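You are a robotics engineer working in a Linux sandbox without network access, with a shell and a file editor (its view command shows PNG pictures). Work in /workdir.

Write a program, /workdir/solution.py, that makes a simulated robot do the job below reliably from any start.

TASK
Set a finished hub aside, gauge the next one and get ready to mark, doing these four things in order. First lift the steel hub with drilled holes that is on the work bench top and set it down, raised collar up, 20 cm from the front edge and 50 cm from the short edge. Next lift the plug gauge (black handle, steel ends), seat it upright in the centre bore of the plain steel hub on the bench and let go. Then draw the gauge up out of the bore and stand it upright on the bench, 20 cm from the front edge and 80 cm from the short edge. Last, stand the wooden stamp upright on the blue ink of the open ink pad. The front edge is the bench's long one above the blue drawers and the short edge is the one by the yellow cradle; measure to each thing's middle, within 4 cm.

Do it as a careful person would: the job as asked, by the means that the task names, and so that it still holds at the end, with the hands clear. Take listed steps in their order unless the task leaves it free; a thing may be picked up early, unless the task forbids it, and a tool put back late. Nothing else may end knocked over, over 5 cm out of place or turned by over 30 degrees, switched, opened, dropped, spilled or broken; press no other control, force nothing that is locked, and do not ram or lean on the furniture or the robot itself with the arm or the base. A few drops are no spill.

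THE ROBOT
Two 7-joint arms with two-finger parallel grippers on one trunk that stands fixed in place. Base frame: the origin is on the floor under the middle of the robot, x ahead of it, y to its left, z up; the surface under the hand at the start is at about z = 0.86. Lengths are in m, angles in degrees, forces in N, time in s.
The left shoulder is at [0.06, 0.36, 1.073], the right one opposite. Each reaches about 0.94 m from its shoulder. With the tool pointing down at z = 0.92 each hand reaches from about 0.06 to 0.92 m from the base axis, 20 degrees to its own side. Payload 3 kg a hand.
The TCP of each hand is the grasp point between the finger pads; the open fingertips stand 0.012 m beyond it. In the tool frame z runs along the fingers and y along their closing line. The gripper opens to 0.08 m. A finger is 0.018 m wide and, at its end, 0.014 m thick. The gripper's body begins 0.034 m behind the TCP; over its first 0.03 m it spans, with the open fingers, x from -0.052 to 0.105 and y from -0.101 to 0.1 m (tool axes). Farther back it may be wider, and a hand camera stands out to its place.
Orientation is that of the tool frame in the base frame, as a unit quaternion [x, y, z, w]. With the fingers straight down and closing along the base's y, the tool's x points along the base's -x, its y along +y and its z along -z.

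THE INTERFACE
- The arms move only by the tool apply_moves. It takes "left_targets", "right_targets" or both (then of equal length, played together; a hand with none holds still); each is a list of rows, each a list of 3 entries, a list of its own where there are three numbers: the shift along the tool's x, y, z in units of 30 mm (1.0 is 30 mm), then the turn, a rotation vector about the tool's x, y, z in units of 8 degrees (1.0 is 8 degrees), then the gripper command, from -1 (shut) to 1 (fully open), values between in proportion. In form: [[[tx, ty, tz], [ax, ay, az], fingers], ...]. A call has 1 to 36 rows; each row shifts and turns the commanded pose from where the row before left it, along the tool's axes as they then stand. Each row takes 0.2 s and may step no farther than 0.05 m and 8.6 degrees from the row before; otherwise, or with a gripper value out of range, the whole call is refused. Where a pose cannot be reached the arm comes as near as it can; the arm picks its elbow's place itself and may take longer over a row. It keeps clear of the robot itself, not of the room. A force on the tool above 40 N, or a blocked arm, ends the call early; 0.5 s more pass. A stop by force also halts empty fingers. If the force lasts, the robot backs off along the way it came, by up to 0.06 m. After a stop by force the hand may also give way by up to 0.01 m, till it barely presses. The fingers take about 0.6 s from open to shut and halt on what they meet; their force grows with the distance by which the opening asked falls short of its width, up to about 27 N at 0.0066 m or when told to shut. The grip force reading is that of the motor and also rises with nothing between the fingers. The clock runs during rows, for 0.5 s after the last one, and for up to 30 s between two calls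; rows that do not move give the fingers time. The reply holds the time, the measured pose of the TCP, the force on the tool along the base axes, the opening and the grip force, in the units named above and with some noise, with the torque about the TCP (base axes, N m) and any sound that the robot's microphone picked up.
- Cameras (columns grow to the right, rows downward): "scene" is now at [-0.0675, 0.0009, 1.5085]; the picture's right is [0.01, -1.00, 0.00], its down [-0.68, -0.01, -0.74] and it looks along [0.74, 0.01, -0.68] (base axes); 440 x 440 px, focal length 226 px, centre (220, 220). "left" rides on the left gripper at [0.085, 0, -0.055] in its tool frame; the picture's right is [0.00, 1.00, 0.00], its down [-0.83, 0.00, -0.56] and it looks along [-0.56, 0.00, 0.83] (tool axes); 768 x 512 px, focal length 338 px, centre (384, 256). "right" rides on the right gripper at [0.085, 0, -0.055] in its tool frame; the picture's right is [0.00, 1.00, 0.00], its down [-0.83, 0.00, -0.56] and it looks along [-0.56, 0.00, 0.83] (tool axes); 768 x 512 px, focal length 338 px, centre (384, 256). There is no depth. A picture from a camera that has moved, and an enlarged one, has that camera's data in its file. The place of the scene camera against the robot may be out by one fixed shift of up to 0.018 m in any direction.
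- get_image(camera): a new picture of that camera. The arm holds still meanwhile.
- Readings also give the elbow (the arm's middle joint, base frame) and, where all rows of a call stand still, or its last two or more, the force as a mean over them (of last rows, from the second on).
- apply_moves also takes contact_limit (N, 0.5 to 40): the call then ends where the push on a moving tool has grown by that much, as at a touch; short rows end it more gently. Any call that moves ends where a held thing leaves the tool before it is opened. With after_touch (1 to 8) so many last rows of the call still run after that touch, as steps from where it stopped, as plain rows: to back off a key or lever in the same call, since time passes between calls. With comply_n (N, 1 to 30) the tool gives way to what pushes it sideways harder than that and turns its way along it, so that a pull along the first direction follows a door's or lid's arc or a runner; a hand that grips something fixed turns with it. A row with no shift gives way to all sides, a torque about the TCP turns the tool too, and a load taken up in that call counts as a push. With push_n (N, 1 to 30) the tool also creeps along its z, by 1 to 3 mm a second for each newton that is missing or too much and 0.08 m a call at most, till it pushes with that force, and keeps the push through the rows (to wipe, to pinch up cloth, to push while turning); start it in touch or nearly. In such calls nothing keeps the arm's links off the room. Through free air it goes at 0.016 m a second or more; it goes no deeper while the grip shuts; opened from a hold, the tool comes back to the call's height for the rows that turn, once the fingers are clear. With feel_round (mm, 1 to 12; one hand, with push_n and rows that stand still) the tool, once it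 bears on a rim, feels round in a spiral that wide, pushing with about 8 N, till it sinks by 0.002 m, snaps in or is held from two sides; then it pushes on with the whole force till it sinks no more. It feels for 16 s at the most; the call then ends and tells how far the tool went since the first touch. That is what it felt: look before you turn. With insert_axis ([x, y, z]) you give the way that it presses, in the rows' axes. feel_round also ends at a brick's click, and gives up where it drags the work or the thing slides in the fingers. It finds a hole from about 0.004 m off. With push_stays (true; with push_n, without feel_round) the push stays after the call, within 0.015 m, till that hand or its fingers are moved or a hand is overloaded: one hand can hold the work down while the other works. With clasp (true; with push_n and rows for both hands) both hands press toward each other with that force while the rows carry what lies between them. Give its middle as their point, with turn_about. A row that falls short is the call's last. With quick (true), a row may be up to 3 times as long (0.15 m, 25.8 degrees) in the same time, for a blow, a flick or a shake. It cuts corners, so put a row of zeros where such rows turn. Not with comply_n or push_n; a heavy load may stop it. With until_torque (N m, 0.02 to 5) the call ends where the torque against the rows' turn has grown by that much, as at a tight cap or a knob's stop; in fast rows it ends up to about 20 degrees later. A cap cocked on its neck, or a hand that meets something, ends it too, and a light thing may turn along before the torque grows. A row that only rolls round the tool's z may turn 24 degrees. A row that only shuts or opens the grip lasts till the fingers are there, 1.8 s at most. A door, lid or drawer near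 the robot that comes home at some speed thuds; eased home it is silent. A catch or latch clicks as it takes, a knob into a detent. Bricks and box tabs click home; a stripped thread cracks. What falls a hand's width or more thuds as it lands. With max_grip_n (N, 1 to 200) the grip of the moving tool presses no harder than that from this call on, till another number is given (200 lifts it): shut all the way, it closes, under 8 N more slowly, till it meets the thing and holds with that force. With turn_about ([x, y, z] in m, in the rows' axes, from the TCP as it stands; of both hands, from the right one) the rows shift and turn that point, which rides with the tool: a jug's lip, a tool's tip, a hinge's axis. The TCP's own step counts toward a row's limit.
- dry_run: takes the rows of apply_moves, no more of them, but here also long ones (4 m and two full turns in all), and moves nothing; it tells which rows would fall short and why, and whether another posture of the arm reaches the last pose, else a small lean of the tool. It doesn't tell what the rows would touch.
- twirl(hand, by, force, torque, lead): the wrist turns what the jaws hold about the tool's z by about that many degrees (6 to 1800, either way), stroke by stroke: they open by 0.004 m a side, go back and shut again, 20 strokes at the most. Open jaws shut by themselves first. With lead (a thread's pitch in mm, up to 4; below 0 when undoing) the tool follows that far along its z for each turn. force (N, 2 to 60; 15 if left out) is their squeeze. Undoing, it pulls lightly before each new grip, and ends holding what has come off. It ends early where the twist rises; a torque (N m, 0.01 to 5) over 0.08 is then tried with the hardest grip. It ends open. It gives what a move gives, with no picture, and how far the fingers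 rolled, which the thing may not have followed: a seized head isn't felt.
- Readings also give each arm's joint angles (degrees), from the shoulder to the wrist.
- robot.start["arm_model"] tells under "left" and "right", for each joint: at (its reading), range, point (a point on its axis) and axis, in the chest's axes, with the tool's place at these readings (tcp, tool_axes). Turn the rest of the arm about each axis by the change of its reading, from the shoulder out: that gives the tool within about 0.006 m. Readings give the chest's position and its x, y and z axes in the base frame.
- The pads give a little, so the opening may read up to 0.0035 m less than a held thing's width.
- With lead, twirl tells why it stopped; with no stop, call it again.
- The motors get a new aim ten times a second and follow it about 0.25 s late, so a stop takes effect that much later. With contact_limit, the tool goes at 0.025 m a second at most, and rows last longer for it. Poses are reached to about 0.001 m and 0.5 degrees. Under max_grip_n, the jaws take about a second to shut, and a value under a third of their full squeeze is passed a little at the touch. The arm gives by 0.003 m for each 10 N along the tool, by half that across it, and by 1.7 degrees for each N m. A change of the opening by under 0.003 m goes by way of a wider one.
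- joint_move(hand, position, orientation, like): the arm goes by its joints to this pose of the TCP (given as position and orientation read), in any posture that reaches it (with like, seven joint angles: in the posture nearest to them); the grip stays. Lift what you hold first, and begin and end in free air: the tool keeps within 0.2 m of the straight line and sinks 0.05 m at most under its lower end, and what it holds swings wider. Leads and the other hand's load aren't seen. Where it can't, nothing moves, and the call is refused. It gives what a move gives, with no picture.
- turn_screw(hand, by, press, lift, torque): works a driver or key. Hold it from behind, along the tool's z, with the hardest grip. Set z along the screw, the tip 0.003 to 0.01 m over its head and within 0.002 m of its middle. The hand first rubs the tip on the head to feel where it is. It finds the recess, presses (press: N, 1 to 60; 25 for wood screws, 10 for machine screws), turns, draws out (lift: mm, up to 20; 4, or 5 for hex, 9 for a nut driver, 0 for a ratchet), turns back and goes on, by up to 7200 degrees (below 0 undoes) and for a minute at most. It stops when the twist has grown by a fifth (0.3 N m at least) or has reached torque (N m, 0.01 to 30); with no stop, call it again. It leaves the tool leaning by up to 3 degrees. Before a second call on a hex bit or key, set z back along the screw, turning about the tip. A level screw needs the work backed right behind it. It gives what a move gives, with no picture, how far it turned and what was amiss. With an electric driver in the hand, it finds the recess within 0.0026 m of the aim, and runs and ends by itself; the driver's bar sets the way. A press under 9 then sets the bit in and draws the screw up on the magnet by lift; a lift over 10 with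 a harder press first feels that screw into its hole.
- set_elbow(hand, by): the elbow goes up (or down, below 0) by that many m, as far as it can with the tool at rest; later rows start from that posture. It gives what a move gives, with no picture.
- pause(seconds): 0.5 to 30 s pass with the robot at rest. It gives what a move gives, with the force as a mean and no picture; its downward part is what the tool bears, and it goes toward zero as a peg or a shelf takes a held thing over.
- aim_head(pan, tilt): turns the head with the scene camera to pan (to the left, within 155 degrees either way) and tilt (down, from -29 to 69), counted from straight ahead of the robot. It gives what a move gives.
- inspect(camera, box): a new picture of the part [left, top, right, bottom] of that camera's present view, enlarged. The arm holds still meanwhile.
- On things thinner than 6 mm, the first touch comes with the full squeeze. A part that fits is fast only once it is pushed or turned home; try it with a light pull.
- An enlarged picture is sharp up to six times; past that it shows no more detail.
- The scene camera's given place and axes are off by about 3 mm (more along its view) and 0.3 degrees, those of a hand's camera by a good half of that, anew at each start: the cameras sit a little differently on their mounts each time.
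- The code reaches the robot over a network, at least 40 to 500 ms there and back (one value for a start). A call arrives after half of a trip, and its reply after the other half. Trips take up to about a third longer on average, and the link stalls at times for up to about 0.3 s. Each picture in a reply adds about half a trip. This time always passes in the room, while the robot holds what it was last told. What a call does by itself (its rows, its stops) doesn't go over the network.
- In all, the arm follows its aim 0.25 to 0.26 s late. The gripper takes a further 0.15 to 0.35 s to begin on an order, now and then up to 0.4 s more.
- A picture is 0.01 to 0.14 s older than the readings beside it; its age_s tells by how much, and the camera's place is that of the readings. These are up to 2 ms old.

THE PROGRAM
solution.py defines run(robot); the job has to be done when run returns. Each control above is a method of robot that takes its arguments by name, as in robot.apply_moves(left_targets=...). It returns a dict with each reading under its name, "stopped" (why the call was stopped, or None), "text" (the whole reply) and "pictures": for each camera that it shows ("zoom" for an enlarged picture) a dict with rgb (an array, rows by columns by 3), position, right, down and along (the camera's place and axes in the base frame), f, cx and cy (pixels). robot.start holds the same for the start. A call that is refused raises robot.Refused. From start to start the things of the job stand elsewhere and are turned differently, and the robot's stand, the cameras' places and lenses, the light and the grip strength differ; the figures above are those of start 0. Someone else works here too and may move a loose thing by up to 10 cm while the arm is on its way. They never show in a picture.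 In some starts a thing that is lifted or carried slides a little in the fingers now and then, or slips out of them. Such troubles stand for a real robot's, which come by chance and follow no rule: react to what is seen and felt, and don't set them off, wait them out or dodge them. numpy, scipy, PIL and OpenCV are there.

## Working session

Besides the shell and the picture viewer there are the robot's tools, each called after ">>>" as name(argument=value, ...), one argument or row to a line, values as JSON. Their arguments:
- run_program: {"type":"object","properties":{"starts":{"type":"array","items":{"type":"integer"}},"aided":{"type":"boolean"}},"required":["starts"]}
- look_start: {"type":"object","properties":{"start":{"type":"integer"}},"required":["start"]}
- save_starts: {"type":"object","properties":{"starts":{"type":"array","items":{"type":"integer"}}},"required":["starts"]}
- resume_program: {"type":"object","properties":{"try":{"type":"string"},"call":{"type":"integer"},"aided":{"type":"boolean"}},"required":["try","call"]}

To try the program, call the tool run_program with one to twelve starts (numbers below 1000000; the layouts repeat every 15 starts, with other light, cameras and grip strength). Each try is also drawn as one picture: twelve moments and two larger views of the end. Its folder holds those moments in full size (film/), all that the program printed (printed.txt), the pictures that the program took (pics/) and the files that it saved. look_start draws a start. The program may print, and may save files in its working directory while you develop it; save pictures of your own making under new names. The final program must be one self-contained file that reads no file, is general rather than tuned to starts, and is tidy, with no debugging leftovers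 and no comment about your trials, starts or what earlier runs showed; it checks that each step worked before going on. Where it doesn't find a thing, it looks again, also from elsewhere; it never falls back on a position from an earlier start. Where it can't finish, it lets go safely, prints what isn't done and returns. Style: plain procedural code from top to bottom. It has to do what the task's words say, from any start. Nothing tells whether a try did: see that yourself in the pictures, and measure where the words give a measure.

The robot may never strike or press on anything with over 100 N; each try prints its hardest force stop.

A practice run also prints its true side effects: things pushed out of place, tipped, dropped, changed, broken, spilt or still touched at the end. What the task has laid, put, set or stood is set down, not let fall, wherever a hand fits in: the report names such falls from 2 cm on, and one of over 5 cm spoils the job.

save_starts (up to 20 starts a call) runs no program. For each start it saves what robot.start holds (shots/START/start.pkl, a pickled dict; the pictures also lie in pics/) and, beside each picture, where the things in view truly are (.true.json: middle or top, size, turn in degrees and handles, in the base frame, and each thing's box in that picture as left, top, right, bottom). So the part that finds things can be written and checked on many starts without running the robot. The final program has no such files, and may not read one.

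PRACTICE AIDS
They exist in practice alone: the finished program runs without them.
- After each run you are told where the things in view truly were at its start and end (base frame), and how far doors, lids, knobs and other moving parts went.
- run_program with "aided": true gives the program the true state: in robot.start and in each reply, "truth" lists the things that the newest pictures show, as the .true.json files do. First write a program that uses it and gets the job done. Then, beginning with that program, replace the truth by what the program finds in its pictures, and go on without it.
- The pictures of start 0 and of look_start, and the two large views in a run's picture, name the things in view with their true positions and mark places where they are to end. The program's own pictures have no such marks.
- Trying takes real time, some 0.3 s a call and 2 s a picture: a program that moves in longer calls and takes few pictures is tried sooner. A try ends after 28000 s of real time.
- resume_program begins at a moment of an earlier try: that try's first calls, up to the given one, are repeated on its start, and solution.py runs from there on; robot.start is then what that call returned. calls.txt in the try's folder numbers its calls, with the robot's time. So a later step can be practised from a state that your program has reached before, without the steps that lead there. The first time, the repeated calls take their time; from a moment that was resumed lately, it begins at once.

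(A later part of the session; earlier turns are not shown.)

```bash
cd /workdir && cat src/p2_find.py src/p3_map.py
```

```text
# ---------------------------------------------------------------- finding things

def top_down(view, xs, ys, height):
    """The view redrawn as if from straight above; rows run along x and columns along y."""
    grid = level_grid(xs, ys, height)
    ahead = (grid - view["position"]) @ view["along"] > 0.02
    free = cv2.erode((sample(view, view["free"], grid) > 0.99) * ahead.astype(np.float32), np.ones((7, 7)))
    return {"image": sample(view, view["image"], grid), "free": free}


def edge_strength(views, starts, run, lengths, outward):
    """Median change of colour across each of some parallel lines on the bench top."""
    points = starts[:, None] + lengths[None, :, None] * run
    changes = []
    for view in views:
        inner, outer = (sample(view, view["image"], points + side * 0.003 * outward) for side in (-1, 1))
        seen = np.all([sample(view, view["free"], points + side * 0.003 * outward) > 0.99 for side in (-1, 1)], 0)
        changes.append(np.where(seen, np.abs(inner - outer).max(-1), np.nan))
    changes = np.hstack(changes)
    return np.array([np.nanmedian(row) if np.isfinite(row).sum() > 20 else 0.0 for row in changes])


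def first_edge(strength):
    """Index of the first strong peak, or None."""
    strong = np.flatnonzero(strength > max(12.0, 0.4 * strength.max()))
    return None if len(strong) == 0 else strong[0] + int(np.argmax(strength[strong[0]:strong[0] + 6]))


def find_bench(views):
    """The corner between the front and the short edge, with the directions into the bench."""
    best = None
    steps = np.arange(0.0, 0.5, 0.002)
    for skew in np.arange(-12, 12.1, 0.75):
        inward, leftward = heading(skew), heading(skew + 90)
        starts = on_bench((0.6, 0.0)) - steps[:, None] * inward
        strength = edge_strength(views, starts, leftward, np.arange(-0.5, 0.65, 0.01), inward)
        index = first_edge(strength)
        if index is not None and (best is None or strength[index] > best[0]):
            best = (strength[index], starts[index], inward, leftward)
    if best is None:
        return None
    _, front, inward, leftward = best
    starts = front + np.arange(0.45, 1.15, 0.002)[:, None] * leftward
    index = first_edge(edge_strength(views, starts, inward, np.arange(0.01, 0.25, 0.004), leftward))
    return None if index is None else {"corner": starts[index], "inward": inward, "rightward": -leftward}


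def bench_point(bench, from_front, from_short):
    return bench["corner"] + from_front * bench["inward"] + from_short * bench["rightward"]


def over_bench(bench, points, margin=0.0):
    offset = points - bench["corner"]
    deep, along = offset @ bench["inward"], offset @ bench["rightward"]
    return (deep > margin) & (deep < 0.85 - margin) & (along > margin) & (along < 1.6 - margin)


def fit_outline(views, cylinders, origin, span, rotation=np.eye(3), rings=()):
    """Slide a round thing level until its outline lies on the pictures' edges."""
    distance = min(np.linalg.norm(view["position"] - origin) / view["f"] for view in views)
    for reach, counts in ((span, (13,)), (span / 4, (7, 7))):
        blur = float(np.clip(np.round(reach / 8 / distance), 1, 4))
        models = [outline(cylinders, rotation.T @ (view["position"] - origin), rings) for view in views]

        def score(places):
            places = np.column_stack([places, np.full(len(places), origin[2])])[:, None]
            return sum(edge_support(view, blur, places + points @ rotation.T, tangents @ rotation.T).mean(1)
                       for view, (points, tangents) in zip(views, models))

        place, total = best_on_grid(score, origin[:2], [reach] * 2, counts)
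        origin = np.array([*place, origin[2]])
    return origin, total / len(views)


def showing(views, points, share=0.5):
    """The views in which at least that share of the points is in sight."""
    return [view for view in views if sample(view, view["free"], points[None]).mean() >= share]


def ring_response(plan, radius, cell):
    reach = int(radius / cell) + 3
    rows, columns = np.mgrid[-reach:reach + 1, -reach:reach + 1]
    weight = np.exp(-0.5 * (np.hypot(rows, columns) - radius / cell) ** 2)
    doubled = 2 * np.arctan2(rows, columns)
    field = edge_field(plan, 1.0)
    return sum(cv2.filter2D(field[..., i], -1, (weight * wave(doubled) / weight.sum()).astype(np.float32),
                            borderType=cv2.BORDER_CONSTANT) for i, wave in enumerate((np.cos, np.sin)))


def fit_holes(views, centre):
    """Fit the drilled hub's pattern of holes near a centre; gives the centre and how clear it is."""
    rims = [(circle(radius, 0.0, int(radius * 900)), distance * heading(angle + quarter))
            for radius, distance, angle in HUB_HOLES for quarter in range(0, 360, 90)]
    points = np.vstack([rim + place for rim, place in rims])
    tangents = unit(np.cross(UP, np.vstack([rim for rim, _ in rims])))
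    scale = min(np.linalg.norm(view["position"] - centre) / view["f"] for view in views)
    blur = float(np.clip(np.round(0.001 / scale), 1, 2))

    def score(grid):
        turns = Rotation.from_euler("z", grid[:, 2:], degrees=True).as_matrix().transpose(0, 2, 1)
        places = np.column_stack([grid[:, :2], np.full(len(grid), BENCH_Z + 0.014)])[:, None]
        return np.mean([edge_support(view, blur, places + points @ turns, tangents @ turns).mean(1)
                        for view in views], 0)

    grid = box_corners(*(np.arange(-0.008, 0.009, 0.004) + c for c in centre[:2]), np.arange(0, 90, 3))
    best, value = best_on_grid(score, grid[np.argmax(score(grid))], (0.004, 0.004, 3), (5, 5, 5, 5))
    return on_bench(best), value


def find_hubs(views, middle, reach):
    """Hubs that lie collar up within reach of a point, the clearest first."""
    cell = 0.003
    xs, ys = (np.arange(m - reach - 0.11, m + reach + 0.11, cell) for m in middle[:2])
    responses = []
    for view in views:
        flange, collar = top_down(view, xs, ys, HUB[0][2]), top_down(view, xs, ys, HUB[1][2])
        responses.append(ring_response(flange, HUB[0][0], cell) * 0.5
                         + ring_response(collar, HUB[1][0], cell) * 0.25
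                         + ring_response(collar, BORE_RADIUS + 0.001, cell) * 0.25)
    response = np.sort(responses, 0)[-3:].mean(0)
    peaks = np.argwhere((response == ndimage.maximum_filter(response, 41)) & (response > 0.1))
    hubs = []
    guesses = [(xs[row], ys[column]) for row, column in sorted(peaks, key=lambda peak: -response[tuple(peak)])]
    for centre in map(on_bench, guesses[:4] + [middle]):
        ring = centre + circle(0.06, 0.02, 24)
        usable = showing(views, ring, 0.6) or showing(views, ring, 0.4)
        if usable and flat_distance(centre, middle) <= reach:
            centre, score = fit_outline(usable, HUB, centre, 0.008, rings=[(BORE_RADIUS + 0.0007, HUB[1][2])])
            flange = centre + np.vstack([circle(radius, HUB[0][2], 36) for radius in (0.05, 0.088)])[None]
            steel = (sum(sample(view, colour_masks(view)["steel"], flange).sum() for view in usable)
                     / sum(sample(view, view["free"], flange).sum() for view in usable))
            if score > 0.18 and steel > 0.3:
                nearest = sorted(usable, key=lambda view: np.linalg.norm(view["position"] - centre))[:3]
                by_holes, holes = fit_holes(nearest, centre)
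                hubs.append({"origin": by_holes if holes > 0.2 else centre, "score": score, "holes": holes})
    return sorted(hubs, key=lambda hub: -hub["score"])


def fit_bore(view, origin):
    """A hub's exact place in a close view; of each chamfer, whichever edge shows is used."""
    ring = circle(1.0, 0.0, 72)

    def score(places):
        return sum(np.max([edge_support(view, 0.8, places[:, None] + radius * ring + height * UP, np.cross(UP, ring))
                           for radius, height in chamfer], 0).mean(1) for chamfer in HUB_CHAMFERS)

    return on_bench(best_on_grid(score, origin, [0.003] * 3, (11, 7, 5))[0])


def gauge_colours(views, origins, axes):
    """How well gauges in these poses explain the black handle and the two coloured rings."""
    facing = np.array([heading(side) for side in (-35, 0, 35)])
    total, count = np.zeros(len(axes)), np.zeros(len(axes))
    for view in views:
        offsets = view["position"] - origins
        sideways = unit(np.cross(axes, offsets))
        frames = np.stack([np.cross(sideways, axes), sideways, axes], 1)
        eyes = offsets[:, None] @ frames.transpose(0, 2, 1)
        shares, shown = [], []
        for colour, heights in (("black", np.arange(0.048, 0.108, 0.006)), ("green", [0.0385]), ("red", [0.1157])):
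            points = np.vstack([0.0105 * facing + height * UP for height in heights])
            seen = ~(hidden_by(GAUGE[0], points, eyes) | hidden_by(GAUGE[2], points, eyes))
            points = origins[:, None] + points @ frames
            free = (sample(view, view["free"], points) * seen).sum(1)
            mask = colour_masks(view)[colour if colour == "black" else "near " + colour]
            shown.append(free > 0.4 * seen.sum(1))
            shares.append(shown[-1] * (sample(view, mask, points) * seen).sum(1) / np.maximum(free, 1e-6))
        telling = np.sum(shown, 0) >= 2
        total += telling * np.sum(shares, 0) / np.maximum(np.sum(shown, 0), 1)
        count += telling
    return total / np.maximum(count, min(len(views), 2))


def gauge_rests(floors):
    """Rows of the two floors, the green ring's height and the axis, for each way of resting."""
    rests = [(foot, top, foot + 0.0385, *UP) for foot, top in floors if foot == top]
    for (foot, top), way in itertools.product(floors, range(0, 360, 4)):
        axis = unit(0.11 * heading(way) + (top - foot) * UP)
        rests.append((foot, top, foot + GAUGE[0][0] + 0.02 * axis[2], *axis))
    return np.array(rests)


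def find_gauge(views, middle, reach, floors):
    """The gauge, standing or lying, within reach of a point; it is traced from its green ring."""
    rests = gauge_rests(floors)
    axes, standing, guesses = rests[:, 3:], rests[:, 5] == 1, []
    favour = 0.05 * (rests[:, :2].sum(1) == 0) + 0.05 * standing
    for view in views:
        for pixel, patch in blobs(colour_masks(view)["green"], 3):
            toward_eye = unit(np.cross(np.cross(axes, -rays(view, pixel)), axes))
            rings = at_height(view, pixel, rests[:, 2:3] + 0.007 * toward_eye[:, 2:]) - 0.007 * toward_eye
            width = np.ptp(patch, axis=0).max() * np.linalg.norm(rings[0] - view["position"]) / view["f"]
            if flat_distance(rings[0], middle) > reach + 0.04 or width > 0.05:
                continue
            origins = rings - 0.0385 * axes
            plausible = gauge_colours([view], origins, axes) > 0.45
            for likely in (np.flatnonzero(plausible & standing), np.flatnonzero(plausible & ~standing)):
                if len(likely):
                    fits = gauge_colours(views, origins[likely], axes[likely]) + favour[likely]
                    guesses += [(fits[i], origins[likely[i]], likely[i]) for i in np.argsort(-fits)[:4]]
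    best, tried = None, []
    for _, origin, rest in sorted(guesses, key=lambda guess: -guess[0]):
        if len(tried) == 10 or any(flat_distance(origin, place) < 0.01 and rest == other for place, other in tried):
            continue
        tried.append((origin, rest))
        rotation = turn_onto(UP, axes[rest])
        usable = showing(views, origin + np.outer(np.arange(0, 0.14, 0.01), axes[rest]), 0.6)
        if usable:
            origin, edges = fit_outline(usable, GAUGE, origin, 0.012, rotation, GAUGE_BANDS)
            colours = gauge_colours(views, origin[None], axes[rest, None])[0]
            score = (edges + colours + favour[rest] / 2) * min(len(usable), 2) / min(len(views), 2)
            if colours > 0.5 and edges > 0.15 and score > (best["score"] if best else 0.9):
                best = {"origin": origin, "rotation": rotation, "floors": [tuple(rests[rest, :2])], "score": score}
    return best


def stamp_hulls(origin, rotation):
    x, y, z = STAMP_BASE
    rings = [circle(radius, height, 14) for radius, height in STAMP_KNOB]
    parts = [box_corners((-x, x), (-y, y), (0.005, z)), np.vstack(rings[:2]), np.vstack(rings[1:3]),
             np.vstack(rings[2:])]
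    return [origin + part @ rotation.T for part in parts]


def window(view, point, size):
    """The wood mask of a view cut down to a square round a point."""
    half = int(size * view["f"] / max((point - view["position"]) @ view["along"], 0.05))
    height, width = view["free"].shape
    left, top = np.clip(project(view, point).astype(int) - half, 0, (width - 2, height - 2))
    part = np.s_[top:top + 2 * half, left:left + 2 * half]
    return dict(view, rgb=view["rgb"][part], free=view["free"][part], wood=colour_masks(view)["wood"][part],
                cx=view["cx"] - left, cy=view["cy"] - top)


def stamp_overlap(windows, origin, rotation):
    """How well a stamp in this pose covers the wood colour. Its long sides may bear a label."""
    x, y, z = STAMP_BASE
    rubber = origin + box_corners((0.001 - x, x - 0.001), (0.001 - y, y - 0.001), (0.0, 0.005)) @ rotation.T
    hulls, shares = stamp_hulls(origin, rotation), []
    for part in windows:
        eye = rotation.T @ (part["position"] - origin)
        label = origin + box_corners((0.004 - x, x - 0.004), (np.copysign(y, eye[1]),), (0.005, z - 0.001)) @ rotation.T
        drawn = silhouette(part, hulls) * part["free"] * (1 - silhouette(part, [rubber] if eye[2] < 0 else []))
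        counted = np.maximum(drawn * (1 - silhouette(part, [label] if abs(eye[1]) > y else [])), part["wood"])
        shares.append((drawn * part["wood"]).sum() / (counted.sum() + 1))
    return float(np.mean(shares))


def climb(score, start, steps, rounds=5):
    """Maximise a score by trying one step at a time, with ever shorter steps."""
    best, steps = np.array(start, float), np.array(steps, float)
    value = score(best)
    while rounds:
        trials = [best + side * step for step in np.diag(steps) for side in (1, -1)]
        values = [score(trial) for trial in trials]
        if max(values) > value:
            best, value = trials[int(np.argmax(values))], max(values)
        else:
            steps, rounds = steps / 2, rounds - 1
    return best, value


def stamp_pose(rest, floor, middle, yaw):
    """Pose of the stamp from the way it rests, its middle on the bench and its turn."""
    foot, top = floor
    slope = np.degrees((top - foot) / 0.05)
    lean, height = {"upright": (np.eye(3), 0.0), "on side": (turn((1, 0, 0), 88 - slope), STAMP_BASE[1]),
                    "on end": (turn((0, 1, 0), 107 - slope), 0.034)}[rest]
    rotation = turn(UP, yaw) @ lean
    return on_bench(np.asarray(middle[:2]) - 0.035 * rotation[:2, 2], height + foot), rotation


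def find_stamp(views, middle, reach, floors):
    """The stamp, standing or lying, within reach of a point; its outline is fitted to wood colour."""
    rests = [("upright", floor, 180, 0.05 - 2 * floor[0]) for floor in floors if floor[0] == floor[1]]
    rests += [(rest, floor, 360, -sum(floor)) for rest in ("on side", "on end") for floor in floors]
    best, tried = None, []
    for view in views:
        wood = cv2.morphologyEx(colour_masks(view)["wood"].astype(np.uint8), cv2.MORPH_CLOSE, np.ones((5, 5)))
        for pixel, patch in blobs(wood, 60):
            spot = at_height(view, pixel, floors[0][0] + 0.028)
            scale = (spot - view["position"]) @ view["along"] / view["f"]
            if (flat_distance(spot, middle) > reach + 0.02 or not 0.0006 < len(patch) * scale ** 2 < 0.007
                    or np.ptp(patch, axis=0).max() * scale > 0.15
                    or any(flat_distance(spot, other) < 0.02 for other in tried)):
                continue
            tried.append(spot)
            usable = showing(views, spot + circle(0.025, 0.0, 8), 0.7) or [view]
            usable = sorted(usable, key=lambda v: np.linalg.norm(v["position"] - spot))[:6]
            windows = [window(other, spot, 0.085) for other in usable]
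            guesses = (spot, at_height(view, pixel, floors[0][0] + 0.014))
            for rest, floor, yaws, favour in rests:
                def score(x):
                    return stamp_overlap(windows, *stamp_pose(rest, floor, x[:2], x[2])) + favour

                starts = sorted(([x, y, yaw] for x, y, _ in guesses for yaw in range(0, yaws, 30)), key=score)[-3:]
                if score(starts[-1]) < 0.3:
                    continue
                x, value = max((climb(score, x, (0.008, 0.008, 16)) for x in starts), key=lambda fit: fit[1])
                if value > (best["score"] if best else 0.6):
                    origin, rotation = stamp_pose(rest, floor, x[:2], x[2])
                    best = {"origin": origin, "rotation": rotation, "floors": [floor], "score": value}
    return best


def find_ink(views, middle, reach):
    """The blue ink within reach of a point; the x axis of its rotation is its long side."""
    half = np.array(INK_SIZE) / 2
    run = np.linspace(-0.9, 0.9, 12)
    border = np.vstack([np.column_stack(pair) for side in (np.ones(12), -np.ones(12))
                        for pair in ((run, side), (side, run))])
    across = np.where(np.abs(border) == 1, border, 0)
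    probes = [np.column_stack([border * half + depth * across, np.zeros(len(border))])
              for depth in (-0.006, -0.002, 0.002, 0.006)]
    best, tried = None, []
    for view in views:
        for _, patch in blobs(colour_masks(view)["blue"], 150):
            centre, size, _ = cv2.minAreaRect(at_height(view, patch, INK_HEIGHT)[:, :2].astype(np.float32))
            if (flat_distance(centre, middle) > reach + 0.03 or not 0.035 < max(size) < 0.125
                    or any(flat_distance(centre, other) < 0.015 for other in tried)):
                continue
            tried.append(centre)
            usable = showing(views, on_bench(centre, INK_HEIGHT) + circle(0.04, 0.0, 12), 0.7) or [view]
            fields = [np.where(colour_masks(other)["blue"], other["free"], -other["free"]) for other in usable]

            def score(grid):
                turns = Rotation.from_euler("z", grid[:, 2:], degrees=True).as_matrix().transpose(0, 2, 1)
                places = np.column_stack([grid[:, :2], np.full(len(grid), BENCH_Z + INK_HEIGHT)])[:, None]
                return np.mean([side * sample(other, field, places + probe @ turns).mean(1)
                                for other, field in zip(usable, fields)
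                                for side, probe in zip((1, 1, -1, -1), probes)], 0)

            grid = box_corners(*(np.arange(-0.036, 0.037, 0.006) + c for c in centre), np.arange(0, 180, 10))
            x, value = best_on_grid(score, grid[np.argmax(score(grid))], (0.006, 0.006, 8), (5, 5, 5, 5))
            if value > (best["score"] if best else 0.35):
                best = {"origin": on_bench(x, INK_HEIGHT), "rotation": turn(UP, x[2]), "score": value}
    return best


def gauge_hulls(origin, rotation, grow=0.0):
    return [origin + np.vstack([circle(radius + grow, height, 16) for height in (bottom - grow, top + grow)])
            @ rotation.T for radius, bottom, top in GAUGE]


def fit_held_gauge(view, origin, rotation):
    """The pose of the gauge between the fingers, where it may have slid down or swung.

    One view tells a slight swing poorly, so the known axis is kept unless it is clearly wrong.
    """
    axis, closing = rotation[:, 2], view["pose"][1][:, 1]
    ahead, length = unit(np.cross(closing, axis)), 0.13
    top = origin + length * axis

    def poses(grid):
        """Each row holds the shifts ahead, along the axis and aside, and the plug's swing ahead."""
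        turns = Rotation.from_rotvec(np.outer(grid[:, 3], np.cross(ahead, axis)) / length)
        return (top + grid[:, :3] @ np.array([ahead, axis, closing]) + turns.apply(origin - top),
                turns.as_matrix() @ rotation)

    def scorer(near, blur):
        eye = near[1].T @ (view["position"] - near[0])
        points, tangents = outline(GAUGE, eye, GAUGE_BANDS)
        round_parts = (np.abs(tangents[:, 2]) < 0.5) | (np.hypot(*points[:, :2].T) > 0.02) | (blur > 2)
        points, tangents = points[round_parts], tangents[round_parts]
        facing = np.array([0.011 * heading(bearing(eye) + side) for side in (-50, -25, 0, 25, 50)])
        rings = [(cv2.GaussianBlur(np.float32(colour_masks(view)[colour]), (0, 0), blur), facing + height * UP)
                 for colour, height in (("green", 0.0385), ("red", 0.1157))]

        def score(grid):
            origins, rotations = poses(grid)
            origins, rotations = origins[:, None], rotations.transpose(0, 2, 1)
            colours = sum(sample(view, mask, origins + ring @ rotations).mean(1) for mask, ring in rings)
            edges = edge_support(view, blur, origins + points @ rotations, tangents @ rotations).mean(1)
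            return edges + 0.06 * blur * colours
        return score

    fits = []
    for swing_span in (0.0, 0.039):
        grid = box_corners(np.arange(-0.009, 0.01, 0.003), np.arange(-0.022, 0.007, 0.002), (0.0,),
                           np.arange(-swing_span, swing_span + 0.001, 0.003))
        best = grid[np.argmax(scorer((origin, rotation), 3.0)(grid))]
        for blur, span in ((2.0, 0.003), (1.0, 0.002), (1.0, 0.001)):
            near = [part[0] for part in poses(best[None])]
            best, value = best_on_grid(scorer(near, blur), best, (span, span, span / 2, min(span, swing_span)), (7, 5))
        fits.append((best, value))
    best, value = fits[1] if fits[1][1] > 1.05 * fits[0][1] else fits[0]
    return tuple(part[0] for part in poses(best[None])), value


def fit_held_stamp(view, origin, rotation):
    """The pose of the stamp between the fingers, where it may have slid down or turned.

    The sides of its base bear a label, so they count neither for nor against a pose.
    """
    tcp, axes = view["pose"]
    part = window(view, origin + 0.035 * rotation[:, 2], 0.08)
    x, y, z = STAMP_BASE
    top = box_corners((0.001 - x, x - 0.001), (0.003 - y, y - 0.003), (z,))

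    def pose(x):
        swung = turn(axes[:, 1], x[0]) @ turn(rotation[:, 2], x[1])
        return tcp + swung @ (origin - tcp + 0.001 * x[2] * rotation[:, 2]), swung @ rotation

    def score(x):
        place, turned = pose(x)
        hulls = stamp_hulls(place, turned)
        core = silhouette(part, [place + top @ turned.T] + hulls[1:]) * part["free"]
        stray = part["wood"] * (1 - silhouette(part, hulls))
        return (core * part["wood"]).sum() / (core.sum() + stray.sum() + 1) - 0.002 * np.abs(x).sum()

    start = max(box_corners(range(-40, 41, 8), (0,), (0, -5, -10)), key=score)
    best, value = climb(score, start, (4, 6, 2), 4)
    return pose(best if value > score(np.zeros(3)) + 0.05 else np.zeros(3)), value

# ---------------------------------------------------------------- obstacles

CELL = 0.01
MAP_LOW = np.array([0.0, -1.0, BENCH_Z])
MAP_SHAPE = (140, 220, 60)


def stereo_points(reference, others):
    """3D points of the textured parts of a view, by a sweep of depths against other views."""
    def blurred(image):
        return cv2.blur(image, (7, 7))

    def detail(view):
        grey = cv2.GaussianBlur(view["image"].mean(2), (0, 0), 0.8)
        return grey - cv2.GaussianBlur(grey, (0, 0), 6)

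    height, width = reference["free"].shape
    pixels = np.dstack(np.meshgrid(np.arange(width), np.arange(height))).astype(float)
    pattern = detail(reference)
    mean = blurred(pattern)
    variance = np.maximum(blurred(pattern * pattern) - mean * mean, 0)
    layers = [np.dstack([detail(view), view["free"]]) for view in others]
    corners = pixels[[0, 0, -1, -1], [0, -1, -1, 0]]
    inverse_depths = np.arange(0.2, 4.2, 0.025)
    best, choice = np.full((height, width), -1.0, np.float32), np.zeros((height, width), np.float32)
    for inverse in inverse_depths:
        plane = reference["position"] + rays(reference, corners) / inverse
        match = np.ones((height, width), np.float32)
        for view, layer in zip(others, layers):
            warp = cv2.getPerspectiveTransform(corners.astype(np.float32), project(view, plane).astype(np.float32))
            other, free = cv2.split(cv2.warpPerspective(layer, warp, (width, height),
                                                        flags=cv2.INTER_LINEAR | cv2.WARP_INVERSE_MAP))
            other_mean = blurred(other)
            spread = variance + blurred(other * other) - other_mean * other_mean
            match = np.minimum(match, free * 2 * (blurred(pattern * other) - mean * other_mean) / (spread + 2))
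        better = match > best
        best[better], choice[better] = match[better], inverse
    levels = np.where((best > 0.75) & (variance > 8) & (reference["free"] > 0), choice * 40, 0).astype(np.int16)
    cv2.filterSpeckles(levels, 0, 60, 1)
    good = levels > 0
    return reference["position"] + rays(reference, pixels[good]) / choice[good][:, None]


def confirmed(points, reference, witnesses):
    """The points whose colour most of the witness views that see them agree on."""
    points = points[(points[:, 2] > BENCH_Z + 0.015) & (points[:, 0] < MAP_LOW[0] + MAP_SHAPE[0] * CELL)]
    points = points[:len(points) // 100 * 100].reshape(-1, 100, 3)
    if len(points) == 0:
        return np.zeros((0, 3))
    colour = sample(reference, reference["image"], points)
    votes = 0
    for view in witnesses:
        alike = np.abs(sample(view, view["image"], points) - colour).max(-1) < 40
        votes = votes + np.where(alike, 1, -1) * (sample(view, view["free"], points) > 0.99)
    return points[votes >= 0]


def height_map(points, known):
    """Heights of what stands on the bench, without the things that the known spheres cover."""
    for x, y, z, radius in known:
        beside = np.hypot(points[:, 0] - x, points[:, 1] - y) > radius + 0.026
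        points = points[beside | (points[:, 2] > z + radius + 0.05)]
    cells = np.floor((points - MAP_LOW) / CELL).astype(int)
    cells = cells[np.all((cells >= (0, 0, 2)) & (cells < MAP_SHAPE), 1)]
    counts = np.zeros(MAP_SHAPE, np.float32)
    np.add.at(counts, tuple(cells.T), 1)
    solid = (counts >= 2) & (ndimage.uniform_filter(counts, 3) * 27 >= 30)
    labels, count = ndimage.label(ndimage.binary_dilation(solid, np.ones((3, 3, 7))))
    grounded = np.isin(np.arange(count + 1), labels[:, :, :3])
    large = np.bincount(labels[solid], minlength=count + 1) >= 60
    solid &= (grounded | large)[labels]
    return (solid * np.arange(1, MAP_SHAPE[2] + 1)).max(2) * CELL


def distance_field(heights):
    solid = np.arange(MAP_SHAPE[2]) * CELL < heights[:, :, None] - 1e-6
    if not solid.any():
        return np.ones(MAP_SHAPE, np.float32)
    return (ndimage.distance_transform_edt(~solid) * CELL - CELL / 2).astype(np.float32)
```

```bash
cd /workdir && cat src/p4_paths.py src/p5_robot.py
```

```text
# ---------------------------------------------------------------- paths and their rating

TOOL_DOWN = np.diag([-1.0, 1.0, -1.0])
TRAVEL_Z = BENCH_Z + 0.29
MARGIN = 0.04

# Spheres (x, y, z, radius) in the tool frame that cover the hand, its camera and the wrist.
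HAND_SPHERES = np.array([(0, y, -0.064, 0.034) for y in np.linspace(-0.072, 0.072, 5)]
                        + [(-0.026, 0, -0.06, 0.027), (0.05, 0, -0.07, 0.022), (0.085, 0, -0.058, 0.026),
                           (0, 0, -0.12, 0.05), (0, 0, -0.17, 0.055), (0, 0, -0.22, 0.06)])
FINGER_SPHERES = np.array([(0, side * y, z, radius) for side in (1, -1)
                           for y, z, radius in ((0.047, 0.001, 0.011), (0.058, -0.022, 0.013))])

# Spheres in each thing's own frame. The hub's reach below it by as much as the arm sags under it.
SPHERES = {
    "hub": np.vstack([np.column_stack([circle(0.079, 0.002, 20), np.full(20, 0.017)]),
                      np.column_stack([circle(0.055, 0.004, 10), np.full(10, 0.018)]),
                      np.column_stack([circle(0.022, 0.016, 6), np.full(6, 0.02)])]),
    "gauge": np.array([(0, 0, 0.018, 0.025), (0, 0, 0.055, 0.014), (0, 0, 0.085, 0.014), (0, 0, 0.125, 0.025)]),
    "stamp": np.array([(0.015, 0, 0.014, 0.021), (-0.015, 0, 0.014, 0.021), (0, 0, 0.061, 0.018)]),
    "ink": np.column_stack([box_corners((-0.035, 0, 0.035), np.linspace(-0.09, 0.09, 7), (-0.02,)),
                            np.full(21, 0.022)]),
}


def tool_rotation(way, lean, spin=0.0):
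    """Fingers down, leaning toward a direction, with the camera behind them unless spun."""
    return turn(UP, way) @ turn((0, 1, 0), -lean) @ turn(UP, spin) @ TOOL_DOWN


def other_hand(hand):
    return HANDS[1 - HANDS.index(hand)]


def rest_pose(hand):
    return np.array([0.38, 0.56 if hand == "left" else -0.56, 1.25]), tool_rotation(0, 0)


def shifted(pose, shift):
    return pose[0] + shift, pose[1]


def compose(pose, inner):
    return pose[0] + pose[1] @ inner[0], pose[1] @ inner[1]


def inverse(pose):
    return -pose[1].T @ pose[0], pose[1].T


def placed(spheres, pose):
    return np.column_stack([pose[0] + spheres[:, :3] @ pose[1].T, spheres[:, 3]])


def eased(count):
    """Fractions of the way for that many rows, gentle at both ends."""
    run = np.arange(1, count + 1) / count
    return run - 0.7 * np.sin(2 * np.pi * run) / (2 * np.pi)


def pose_numbers(arm, pose):
    """Position, lean and spin, with the spin unwound the way that the last joint allows."""
    down = pose[1][:, 2]
    lean = unit(np.cross(-UP, down)) * np.radians(angle_between(-UP, down))
    level = Rotation.from_rotvec(-lean).as_matrix() @ pose[1] @ TOOL_DOWN
    middle = bearing(pose[0] - 0.2 * down - arm["points"][0]) + arm["middle_spin"]
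    spin = middle + (bearing(level[:, 0]) - middle + 180) % 360 - 180
    return np.array([*pose[0], *lean, np.radians(spin)])


def line(arm, start, goal, step=0.028):
    """A path, as a list of poses, straight from one pose to another."""
    first, last = pose_numbers(arm, start), pose_numbers(arm, goal)
    change = last - first
    degrees = np.degrees(np.linalg.norm(change[3:6]) + abs(change[6]))
    count = int(np.ceil(max(np.linalg.norm(change[:3]) / step, degrees / 4.9, 1)))
    numbers = first + eased(count)[:, None] * change
    rotations = (Rotation.from_rotvec(numbers[:, 3:6]) * Rotation.from_rotvec(numbers[:, 6:] * UP)).as_matrix()
    return list(zip(numbers[:, :3], rotations @ TOOL_DOWN))


def lines(arm, poses, step=0.028):
    return [pose for start, goal in zip(poses, poses[1:]) for pose in line(arm, start, goal, step)]


def swing(start, pivot, axis, angles, shifts=0.0):
    """A path that turns the tool rigidly about an axis through a pivot."""
    turns = Rotation.from_rotvec(np.outer(np.radians(angles), unit(axis))).as_matrix()
    return list(zip(pivot + turns @ (start[0] - pivot) + shifts, turns @ start[1]))


def travel_path(arm, start, goal):
    """Up, over and down, for an empty hand."""
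    if flat_distance(start[0], goal[0]) < 0.03 and angle_between(start[1][:, 0], goal[1][:, 0]) < 12:
        return line(arm, start, goal)
    high = []
    for position, rotation in (start, goal):
        rise = max(TRAVEL_Z - position[2], 0.0)
        inward = unit((arm["points"][0] - position) * (1, 1, 0))
        stretch = max(flat_distance(end, arm["points"][0]) for end in (position, position - 0.2 * rotation[:, 2]))
        high.append((position + rise * UP + np.clip(stretch - 0.7, 0, 0.6 * rise) * inward, rotation))
    return lines(arm, [start, *high, goal])


def carry_path(start, middle, goal, spin, rise, detour):
    """A level carry that takes the load's middle to a goal and turns it about the vertical."""
    way = goal - middle
    aside = detour * unit(np.cross(UP, way))
    run = eased(int(np.ceil(max((np.linalg.norm(way) + 1.5 * abs(detour)) / 0.018, abs(spin) / 3.5, 2))))
    shifts = np.outer(run, way * (1, 1, 0)) + np.outer(np.sin(np.pi * run), aside) + rise * UP
    lift = [shifted(start, share * rise * UP) for share in eased(int(np.ceil(abs(rise) / 0.012)))]
    path = lift + swing(start, middle, UP, run * spin, shifts)
    drop = way[2] - rise
    return path + [shifted(path[-1], share * drop * UP) for share in eased(int(np.ceil(abs(drop) / 0.012)))]


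def raising_path(start, thing, floor, rise, spin, shift):
    """A path that tips a lying thing upright over the edge of its foot while it turns and shifts it."""
    origin, axis = thing[0], thing[1][:, 2]
    hinge = unit(np.cross(axis, UP))
    edge = origin + (origin[2] - BENCH_Z - floor) * np.cross(axis, hinge)
    run = eased(int(np.hypot(100, spin) / 3.5))[:, None]
    turns = (Rotation.from_rotvec(run * spin * UP, degrees=True)
             * Rotation.from_rotvec(run * angle_between(axis, UP) * hinge, degrees=True)).as_matrix()
    lift = [shifted(start, share * rise * UP) for share in eased(4)]
    shifts = (rise + 0.01 * run ** 3) * UP + run * shift
    return lift + list(zip(edge + turns @ (start[0] - edge) + shifts, turns @ start[1]))


def read_arm(start, hand):
    """The arm's kinematic model in the base frame."""
    model = start["arm_model"][hand]
    chest, axes = np.array(start["chest position"]), np.array(start["chest axes"])
    limits = np.radians(model["range"])
    joint_axes = unit(np.array(model["axis"]) @ axes)
    tool = Rotation.from_matrix((np.array(model["tool_axes"]) @ axes).T).as_matrix()
    return {"at": np.radians(model["at"]), "limits": limits, "axes": joint_axes,
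            "points": chest + np.array(model["point"]) @ axes, "tcp": chest + np.array(model["tcp"]) @ axes,
            "tool": tool, "middle_spin": -np.degrees(limits[6].mean()) * np.sign(joint_axes[6] @ tool[:, 2])}


def arm_frames(arm, angles):
    """Joint axes, points on them and the tool's pose for many sets of joint angles."""
    rotation, shift = np.tile(np.eye(3), (len(angles), 1, 1)), np.zeros((len(angles), 3))
    axes, points = [], []
    for joint in range(7):
        axes.append(rotation @ arm["axes"][joint])
        points.append(rotation @ arm["points"][joint] + shift)
        step = Rotation.from_rotvec(axes[-1] * (angles[:, joint, None] - arm["at"][joint])).as_matrix()
        rotation, shift = step @ rotation, (step @ (shift - points[-1])[..., None])[..., 0] + points[-1]
    return np.stack(axes, 1), np.stack(points, 1), rotation @ arm["tcp"] + shift, rotation @ arm["tool"]


def track(arm, angles, position, rotation):
    """Joint angles that follow the tool to the next pose, the joints' points and the miss."""
    low, high = arm["limits"].T + np.radians([[2, 2, 2, 26, 2, 2, 2], [-2] * 7])
    for iteration in range(4):
        axes, points, tcp, tool = arm_frames(arm, angles)
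        twist = 0.5 * np.cross(tool, rotation, axis=1).sum(2)
        error = np.hstack([position - tcp, 0.2 * twist])
        if iteration == 3:
            return angles, points, np.linalg.norm(error, axis=1)
        jacobian = np.concatenate([np.cross(axes, tcp[:, None] - points), 0.2 * axes], 2)
        weights = np.clip(np.minimum(angles - low, high - angles) / 0.25, 0.1, 1)[..., None] * jacobian
        normal = jacobian.transpose(0, 2, 1) @ weights + 2e-5 * np.eye(6)
        change = (weights @ np.linalg.solve(normal, error[..., None]))[..., 0]
        angles = np.clip(angles + np.clip(change, -0.3, 0.3), low, high)


def thing_spheres(job, ignore):
    parts = [placed(SPHERES[name.split()[-1]], (thing["origin"], thing["rotation"]))
             for name, thing in job["things"].items() if name not in ignore]
    return np.vstack(parts + [np.zeros((0, 4))])


def clearance(job, centres, others):
    """Distance from points to the mapped obstacles and to a set of spheres."""
    cells = np.moveaxis((centres - MAP_LOW) / CELL - 0.5, -1, 0)
    distance = ndimage.map_coordinates(job["field"], cells, order=1, mode="nearest")
    if len(others):
        squares = ((centres ** 2).sum(-1)[..., None] - 2 * centres @ others[:, :3].T
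                   + (others[:, :3] ** 2).sum(1))
        distance = np.minimum(distance, (np.sqrt(np.maximum(squares, 0)) - others[:, 3]).min(-1))
    return distance


def rate(job, hand, paths, angles, name, supports, loads=None):
    """A cost for each path from reach, joint limits and clearance, and the joints at its end.

    The named thing is the one to be handled; it and the fingers may touch its supports.
    A cost of 100 or more means a collision, one of 1000 or more a pose out of reach.
    """
    arm = job["arms"][hand]
    others = np.vstack([thing_spheres(job, [name]), placed(HAND_SPHERES, rest_pose(other_hand(hand)))])
    untouched = thing_spheres(job, [name, *supports])
    spheres = np.tile(np.vstack([HAND_SPHERES, FINGER_SPHERES]), (len(paths), 1, 1))
    if loads is not None:
        spheres = np.concatenate([spheres, loads], 1)
    radii = np.hstack([np.full((len(paths), 3), 0.075), spheres[..., 3]])
    body = 3 + len(HAND_SPHERES)
    angles = np.broadcast_to(angles, (len(paths), 7))
    room, slack, miss = np.ones(radii.shape), np.full((len(paths), 7), np.pi), np.zeros(len(paths))
    for index in range(1, max(map(len, paths)) + 2, 2):
        position, rotation = (np.array(part) for part in zip(*[path[min(index, len(path) - 1)] for path in paths]))
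        angles, points, error = track(arm, angles, position, rotation)
        forearm = points[:, 4:5] + np.array([0, 0.3, 0.6])[:, None] * (points[:, 3:4] - points[:, 4:5])
        centres = np.concatenate([forearm, position[:, None] + spheres[..., :3] @ rotation.transpose(0, 2, 1)], 1)
        distance = np.hstack([clearance(job, centres[:, :body], others), clearance(job, centres[:, body:], untouched)])
        room, miss = np.minimum(room, distance - radii), np.maximum(miss, error)
        room[:, :body] = np.minimum(room[:, :body], 3 * (centres[:, :body, 2] - radii[:, :body] - BENCH_Z - 0.002))
        limits = arm["limits"].T + np.radians([[0, 0, 0, 20, 0, 0, 0], [0] * 7])
        slack = np.minimum(slack, np.minimum(angles - limits[0], limits[1] - angles))
    margin = np.where(np.arange(radii.shape[1]) < body, MARGIN, MARGIN / 2)
    costs = (8 * (np.maximum(1 - room / margin, 0) ** 2).sum(1) + 100 * (room.min(1) < -0.006)
             + 4 * (np.maximum(1 - slack / np.radians(28), 0) ** 2).sum(1) + 1000 * (miss > 0.004))
    return costs, angles


# ---------------------------------------------------------------- moving and looking

# Left position, right position and lean: two views of the bench's front, three for stereo.
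SURVEY = [((0.38, 0.56, 1.25), (0.38, -0.16, 1.25), -12),
          ((0.40, 0.20, 1.28), (0.40, -0.42, 1.28), -4),
          ((0.43, 0.36, 1.27), (0.43, -0.23, 1.27), 24),
          ((0.47, 0.28, 1.32), (0.47, -0.31, 1.32), 24),
          ((0.50, 0.36, 1.37), (0.50, -0.23, 1.37), 24)]
SURVEY_OFFSETS = [(0, 0, 0), (-0.05, -0.07, -0.02), (0.04, 0.07, 0.02)]
SEARCH_REACH = 0.7


def measured(job, hand):
    reading = job["reading"]
    return np.array(reading[hand + "_position"]), Rotation.from_quat(reading[hand + "_orientation"]).as_matrix()


def joint_angles(job, hand):
    return np.radians(job["reading"][hand + "_joint angles"])


def finger_gap(job, hand):
    return job["reading"][hand + "_finger_gap"]


def held_pose(job):
    return compose(job["aim"][job["held"]["hand"]], job["held"]["pose"])


def still_held(job):
    """Whether something keeps the fingers from going all the way."""
    hand = job["held"]["hand"]
    if job["grip"][hand] == OPEN:
        return finger_gap(job, hand) < 0.035
    return finger_gap(job, hand) > 0.008 and job["reading"][hand + "_grip_force"] > 5


def check_grip(job):
    if job["held"] and not still_held(job):
        job["reading"] = job["robot"].pause(seconds=1.0)
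        if not still_held(job):
            name, place = job["held"]["name"], on_bench(held_pose(job)[0])
            job["things"][name], job["held"] = {"origin": place, "rotation": np.eye(3)}, None
            raise Trouble(f"the {name} is not in the fingers")


def rows_along(start, path, grip):
    rows = []
    for pose in path:
        shift, rotation = compose(inverse(start), pose)
        rows.append([(shift / 0.03).tolist(),
                     (Rotation.from_matrix(rotation).as_rotvec(degrees=True) / 8).tolist(), grip])
        start = pose
    return rows


def follow(job, paths, **options):
    """Move the hands along their paths. Returns whether a touch ended the move."""
    soft = "comply_n" in options or "push_n" in options
    length = max(map(len, paths.values()))
    for first in range(0, length, 36):
        parts = {hand: (path + path[-1:] * (length - len(path)))[first:first + 36] for hand, path in paths.items()}
        rows = {hand + "_targets": rows_along(job["aim"][hand], part, job["grip"][hand])
                for hand, part in parts.items()}
        job["reading"] = job["robot"].apply_moves(**rows, **options)
        stopped = job["reading"]["stopped"]
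        reached = {hand: measured(job, hand) for hand in parts}
        goals = {hand: part[-1] for hand, part in parts.items()}
        astray = not soft and any(np.linalg.norm(reached[hand][0] - goal[0]) > 0.025
                                  or turn_between(reached[hand][1], goal[1]) > 5 for hand, goal in goals.items())
        cut_short = stopped or "out of reach" in job["reading"]["text"]
        job["aim"].update(reached if cut_short or astray or soft else goals)
        check_grip(job)
        if stopped and "as much as was asked" in stopped:
            return True
        if stopped or astray:
            raise Trouble(stopped or "a hand fell short of its pose")
    return False


def move(job, hand, goal, step=0.028, **options):
    return follow(job, {hand: line(job["arms"][hand], job["aim"][hand], goal, step) + [goal]}, **options)


def move_exactly(job, hand, goal, step=0.028, **options):
    """Move from where the hand is measured to be, which takes out what it has fallen short by."""
    job["aim"][hand] = measured(job, hand)
    return move(job, hand, goal, step, **options)


def creep(job, hand, path, push, **options):
    """Play a short path while the tool creeps down until it pushes that hard; up if the push is below 0."""
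    way = job["aim"][hand][1].T @ UP * -np.sign(push)
    follow(job, {hand: path}, push_n=abs(push), insert_axis=way.tolist(), **options)


def set_grip(job, hand, grip):
    if job["grip"][hand] != grip:
        job["grip"][hand] = grip
        follow(job, {hand: [job["aim"][hand]]})


def borne_weight(job, hand):
    job["reading"] = job["robot"].pause(seconds=0.5)
    return -job["reading"][hand + "_mean force"][2]


def in_reach(job, hand, path):
    """The robot's own verdict on a path from where the hand is."""
    picked = [path[i] for i in np.unique(np.linspace(0, len(path) - 1, 34).round().astype(int))]
    try:
        reply = job["robot"].dry_run(**{hand + "_targets": rows_along(job["aim"][hand], picked, job["grip"][hand])})
    except job["robot"].Refused:
        return True
    return "short" not in reply["text"]


def park(job, hand):
    """Take an empty hand out of the way, and untwist the arm if its shoulder has wound up."""
    arm, rest = job["arms"][hand], rest_pose(hand)
    if np.linalg.norm(job["aim"][hand][0] - rest[0]) > 0.01:
        follow(job, {hand: travel_path(arm, job["aim"][hand], rest)})
        if abs(joint_angles(job, hand)[2]) > np.radians(60):
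            try:
                job["reading"] = job["robot"].joint_move(
                    hand=hand, position=rest[0].tolist(), like=np.degrees(arm["at"]).tolist(),
                    orientation=Rotation.from_matrix(rest[1]).as_quat().tolist())
                job["aim"][hand] = measured(job, hand)
            except job["robot"].Refused:
                print(f"The {hand} arm keeps its posture.")


def take_view(job, hand):
    picture = job["robot"].get_image(camera=hand)["pictures"][hand]
    return make_view(picture, finger_gap(job, hand), job["lens"][hand])


def find(name, views, middle, reach, floors):
    if name.endswith("hub"):
        hubs = [hub for hub in find_hubs(views, middle, reach) if (hub["holes"] > 0.2) == (name == "drilled hub")]
        return dict(hubs[0], rotation=np.eye(3)) if hubs else None
    if name == "ink":
        return find_ink(views, middle, reach)
    return (find_gauge if name == "gauge" else find_stamp)(views, middle, reach, floors)


def find_again(job, name, view):
    """Find a thing anew in a view; returns how far it is from where it was thought to be."""
    known = job["things"][name]
    found = find(name, [view], known["origin"], 0.14, known.get("floors", ON_BENCH))
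    if found is None:
        raise Trouble(f"the {name} is not in sight where it was")
    job["things"][name] = found
    return flat_distance(found["origin"], known["origin"])


def survey_views(job, offset):
    views = {hand: [] for hand in HANDS}
    for *positions, lean in SURVEY:
        goals = [(np.add(position, offset), tool_rotation(0, lean)) for position in positions]
        follow(job, {hand: travel_path(job["arms"][hand], job["aim"][hand], goal) + [goal]
                     for hand, goal in zip(HANDS, goals)})
        for hand in HANDS:
            views[hand].append(take_view(job, hand))
    return views


def search(job, name, views):
    """Find a thing round the place where it was last known to be, or else anywhere on the bench."""
    known = job["things"].get(name)
    near = known and find(name, views, known["origin"], 0.25, FLOORS.get(name))
    if near and (near.get("floors", ON_BENCH) == ON_BENCH or beneath({"things": {**job["things"], name: near}}, name)):
        return near
    return find(name, views, on_bench((SEARCH_REACH, 0)), SEARCH_REACH, ON_BENCH)


def look_over_bench(job, names):
    """One round of views. Returns those of the named things that it shows, and points on all that stands there."""
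    views = survey_views(job, SURVEY_OFFSETS[job["surveys"] % len(SURVEY_OFFSETS)])
    if job["surveys"] == 0:
        for hand in HANDS:
            job["lens"][hand].update(calibrate_lens(views[hand], job["lens"][hand]))
            views[hand] = [make_view(view["picture"], view["gap"], job["lens"][hand]) for view in views[hand]]
    job["surveys"] += 1
    job["bench"] = job.get("bench") or find_bench([views[hand][0] for hand in HANDS])
    points = [confirmed(stereo_points(views[hand][3], views[hand][2::2]), views[hand][3],
                        views[hand][:2] + views[other_hand(hand)]) for hand in HANDS]
    found = {name: search(job, name, views["left"] + views["right"]) for name in names}
    return {name: thing for name, thing in found.items() if thing}, np.vstack(points)


def survey(job, wanted):
    """Look over the bench with both hands, from other places too if a wanted thing is missing."""
    job["unseen"] = THINGS
    for _ in SURVEY_OFFSETS:
        found, points = look_over_bench(job, job["unseen"])
        job["things"].update(found)
        job["field"] = distance_field(height_map(points, thing_spheres(job, ())))
        job["unseen"] = [name for name in job["unseen"] if name not in found]
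        missing = [name for name in wanted if name in job["unseen"]] + ([] if job["bench"] else ["bench's edges"])
        if not missing:
            return
    raise Trouble("not found: " + ", ".join(missing))
```

```bash
cd /workdir && cat src/p6_plans.py
```

```text
# ---------------------------------------------------------------- choosing grasps and routes

OVER_COLLAR = 0.047

# Extra height and sideways detour of a carry.
ROUTES = [(0, 0), (0, 0.07), (0, -0.07), (0, 0.15), (0, -0.15), (0.035, 0), (0.08, 0), (0.15, 0)]

# How far a lying thing is lifted before it is tipped upright, and the shifts that it may make meanwhile.
# The gauge would swing down in the pads, so its foot stays on the bench.
RAISINGS = {"gauge": (0.002, [np.zeros(3)]), "stamp": (0.02, [np.zeros(3), *circle(0.11, 0.0, 6)])}


def thing_pose(job, name):
    return job["things"][name]["origin"], job["things"][name]["rotation"]


def upright(job, name):
    return job["things"][name]["rotation"][2, 2] > 0.9


def grip_point(job, name):
    origin, rotation = thing_pose(job, name)
    point = origin + GRIPS[name]["height"] * rotation[:, 2]
    return on_bench(point, max(point[2] - BENCH_Z, 0.019))


def beneath(job, name):
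    """The things on or in which a thing may be resting."""
    ends = (job["things"][name]["origin"], grip_point(job, name))
    return [other for other in ("drilled hub", "plain hub", "ink") if other in job["things"] and other != name
            and min(flat_distance(end, job["things"][other]["origin"]) for end in ends) < HUB_RADIUS + 0.015]


def backed_off(pose):
    """The pose from which the hand comes at a grasp, and from which it sees the thing."""
    lean = angle_between(pose[1][:, 2], -UP)
    return shifted(pose, -(0.08 + lean / 700) * pose[1][:, 2])


def way_out(job, hand, name):
    """A path on which the hand leaves a thing: back along the fingers or, where that is barred, more upward."""
    start, shares = job["aim"][hand], np.array([1.0, 0.6, 0.3, -0.1])
    goals = [shifted(start, share * (backed_off(start)[0] - start[0]) + (0.115 - 0.1 * share) * UP) for share in shares]
    paths = [line(job["arms"][hand], start, goal, 0.01) + [goal] for goal in goals]
    costs, _ = rate(job, hand, paths, joint_angles(job, hand), name, THINGS)
    return paths[np.argmin(costs - 3 * shares)]


def grasp_options(job, hand, name):
    """Grasps of a thing, each with a cost, which is higher where one like it has just failed.

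    A lying thing is gripped from its top end.
    """
    origin, rotation = thing_pose(job, name)
    if upright(job, name):
        radial, leans = bearing(origin - job["arms"][hand]["points"][0]), GRIPS[name]["leans"]
        tools = [(tool_rotation(radial + way, lean), abs(way) / 60 + 4 * abs(lean - leans[0]) / np.ptp(leans))
                 for way, lean in itertools.product(range(-105, 106, 15), leans)]
    else:
        ways = (0, -15, 15, -30, 30) if name == "stamp" else (0,)
        tools = [(tool_rotation(bearing(-rotation[:, 2]) + way, lean, spin), abs(way) / 8 + abs(lean - 35) / 20)
                 for way, lean, spin in itertools.product(ways, (5, 15, 25, 35, 45), (0, 180))]
    point = grip_point(job, name)
    failed = [tool for place, tool in job["failed grasps"] if flat_distance(place, point) < 0.015]
    return [{"hand": hand, "grasp": (point, tool), "middle": origin,
             "cost": cost + 4 * sum(turn_between(tool, other) < 25 for other in failed),
             "held": compose(inverse((point, tool)), (origin, rotation))} for tool, cost in tools]


def cheapest(options, costs):
    for option, cost in zip(options, costs):
        option["cost"] += cost
    return sorted([option for option in options if option["cost"] < 100], key=lambda option: option["cost"])


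def best_grasps(job, hand, name):
    arm = job["arms"][hand]
    options = grasp_options(job, hand, name)
    for option in options:
        hover = backed_off(option["grasp"])
        option["approach"] = travel_path(arm, job["aim"][hand], hover) + line(arm, hover, option["grasp"])
    costs, angles = rate(job, hand, [option["approach"] for option in options], joint_angles(job, hand),
                         name, beneath(job, name))
    return cheapest([dict(option, angles=end) for option, end in zip(options, angles)], costs)


def rate_routes(job, name, routes, supports):
    if not routes:
        return []
    loads = np.array([placed(SPHERES[name.split()[-1]], route["held"]) for route in routes])
    costs, _ = rate(job, routes[0]["hand"], [route["carry"] + route["ending"] for route in routes],
                    np.array([route["angles"] for route in routes]), name, beneath(job, name) + supports, loads)
    return cheapest(routes, costs)


def best_carries(job, name, starts, target):
    """Routes from some starts to above a target, cheapest first.

    A target has its place, the things that it lies on or in, the height from which to set down,
    and for a thing that is to be aligned, the direction of its long side.
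    """
    routes = []
    on_hub = any(other.endswith("hub") for other in beneath(job, name))
    height = max(target["place"][2] + target["above"], BENCH_Z + OVER_COLLAR * on_hub)
    for start in starts:
        spins = [(spin, abs(spin) / 60) for spin in range(-120, 121, 20)]
        if "along" in target:
            square = target["along"] - bearing((start["grasp"][1] @ start["held"][1])[:, 0])
            spins = [(spin + off, abs(spin) / 120 + abs(off) / 8) for spin in (square % 180, square % 180 - 180)
                     for off in (0, -12, 12)]
        for (spin, cost), (extra, detour) in itertools.product(spins, ROUTES):
            path = carry_path(start["grasp"], start["middle"], target["place"] + target["above"] * UP,
                              spin, max(height - start["middle"][2], 0) + extra, detour)
            routes.append(dict(start, carry=path, ending=[shifted(path[-1], -target["above"] * UP)] * 2,
                               cost=start["cost"] + cost + 40 * extra + 6 * abs(detour)))
    return rate_routes(job, name, routes, target["on"])


def best_raisings(job, name, starts):
    """Ways to tip a lying thing upright from some starts, cheapest first."""
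    routes, floor, (rise, shifts) = [], job["things"][name]["floors"][0][0], RAISINGS[name]
    for start, spin, shift in itertools.product(starts, range(-180, 181, 30), shifts):
        raising = (floor, rise, spin, shift)
        path = raising_path(start["grasp"], thing_pose(job, name), *raising)
        if over_bench(job["bench"], path[-1][0], 0.06):
            routes.append(dict(start, raising=raising, carry=path, ending=[shifted(path[-1], -(rise + 0.01) * UP)] * 2,
                               cost=start["cost"] + abs(spin) / 60 + 10 * np.linalg.norm(shift)))
    return rate_routes(job, name, routes, [])


def plan_transfer(job, name, target):
    """The best hand, grasp and route that take a thing to a target or, if it lies, raise it; or None."""
    plans, standing = [], upright(job, name)
    for hand in HANDS:
        ends = [grip_point(job, name), target["place"]] if standing else [grip_point(job, name)]
        if max(flat_distance(end, job["arms"][hand]["points"][0]) for end in ends) < 0.95:
            grasps = best_grasps(job, hand, name)
            if standing:
                routes = best_carries(job, name, grasps[:6], target) or best_carries(job, name, grasps[6:30], target)
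            else:
                routes = best_raisings(job, name, grasps)
            plans += list({id(route["grasp"]): route for route in routes[::-1]}.values())
    for plan in sorted(plans, key=lambda plan: plan["cost"])[:12]:
        park(job, other_hand(plan["hand"]))
        if in_reach(job, plan["hand"], plan["approach"] + plan["carry"] + plan["ending"]):
            return plan
    return None


def bench_target(job, name, wish, reach):
    """A target on the bench, near a wished place, where a thing has room."""
    steps = np.linspace(-reach, reach, 15)
    spots = level_grid(wish[0] + steps, wish[1] + steps, 0.0).reshape(-1, 3)
    away = np.linalg.norm((spots - wish)[:, :2], axis=1)
    spheres = SPHERES[name.split()[-1]]
    room = (clearance(job, spots[:, None] + spheres[:, :3], thing_spheres(job, [name])) - spheres[:, 3]).min(1)
    allowed = (away <= reach + 1e-6) & over_bench(job["bench"], spots, 0.08)
    merit = np.minimum(room, min(reach, 0.05)) - 0.4 * away + allowed
    return {"place": spots[np.argmax(merit)], "on": [], "above": 0.054 if name.endswith("hub") else 0.026}
```

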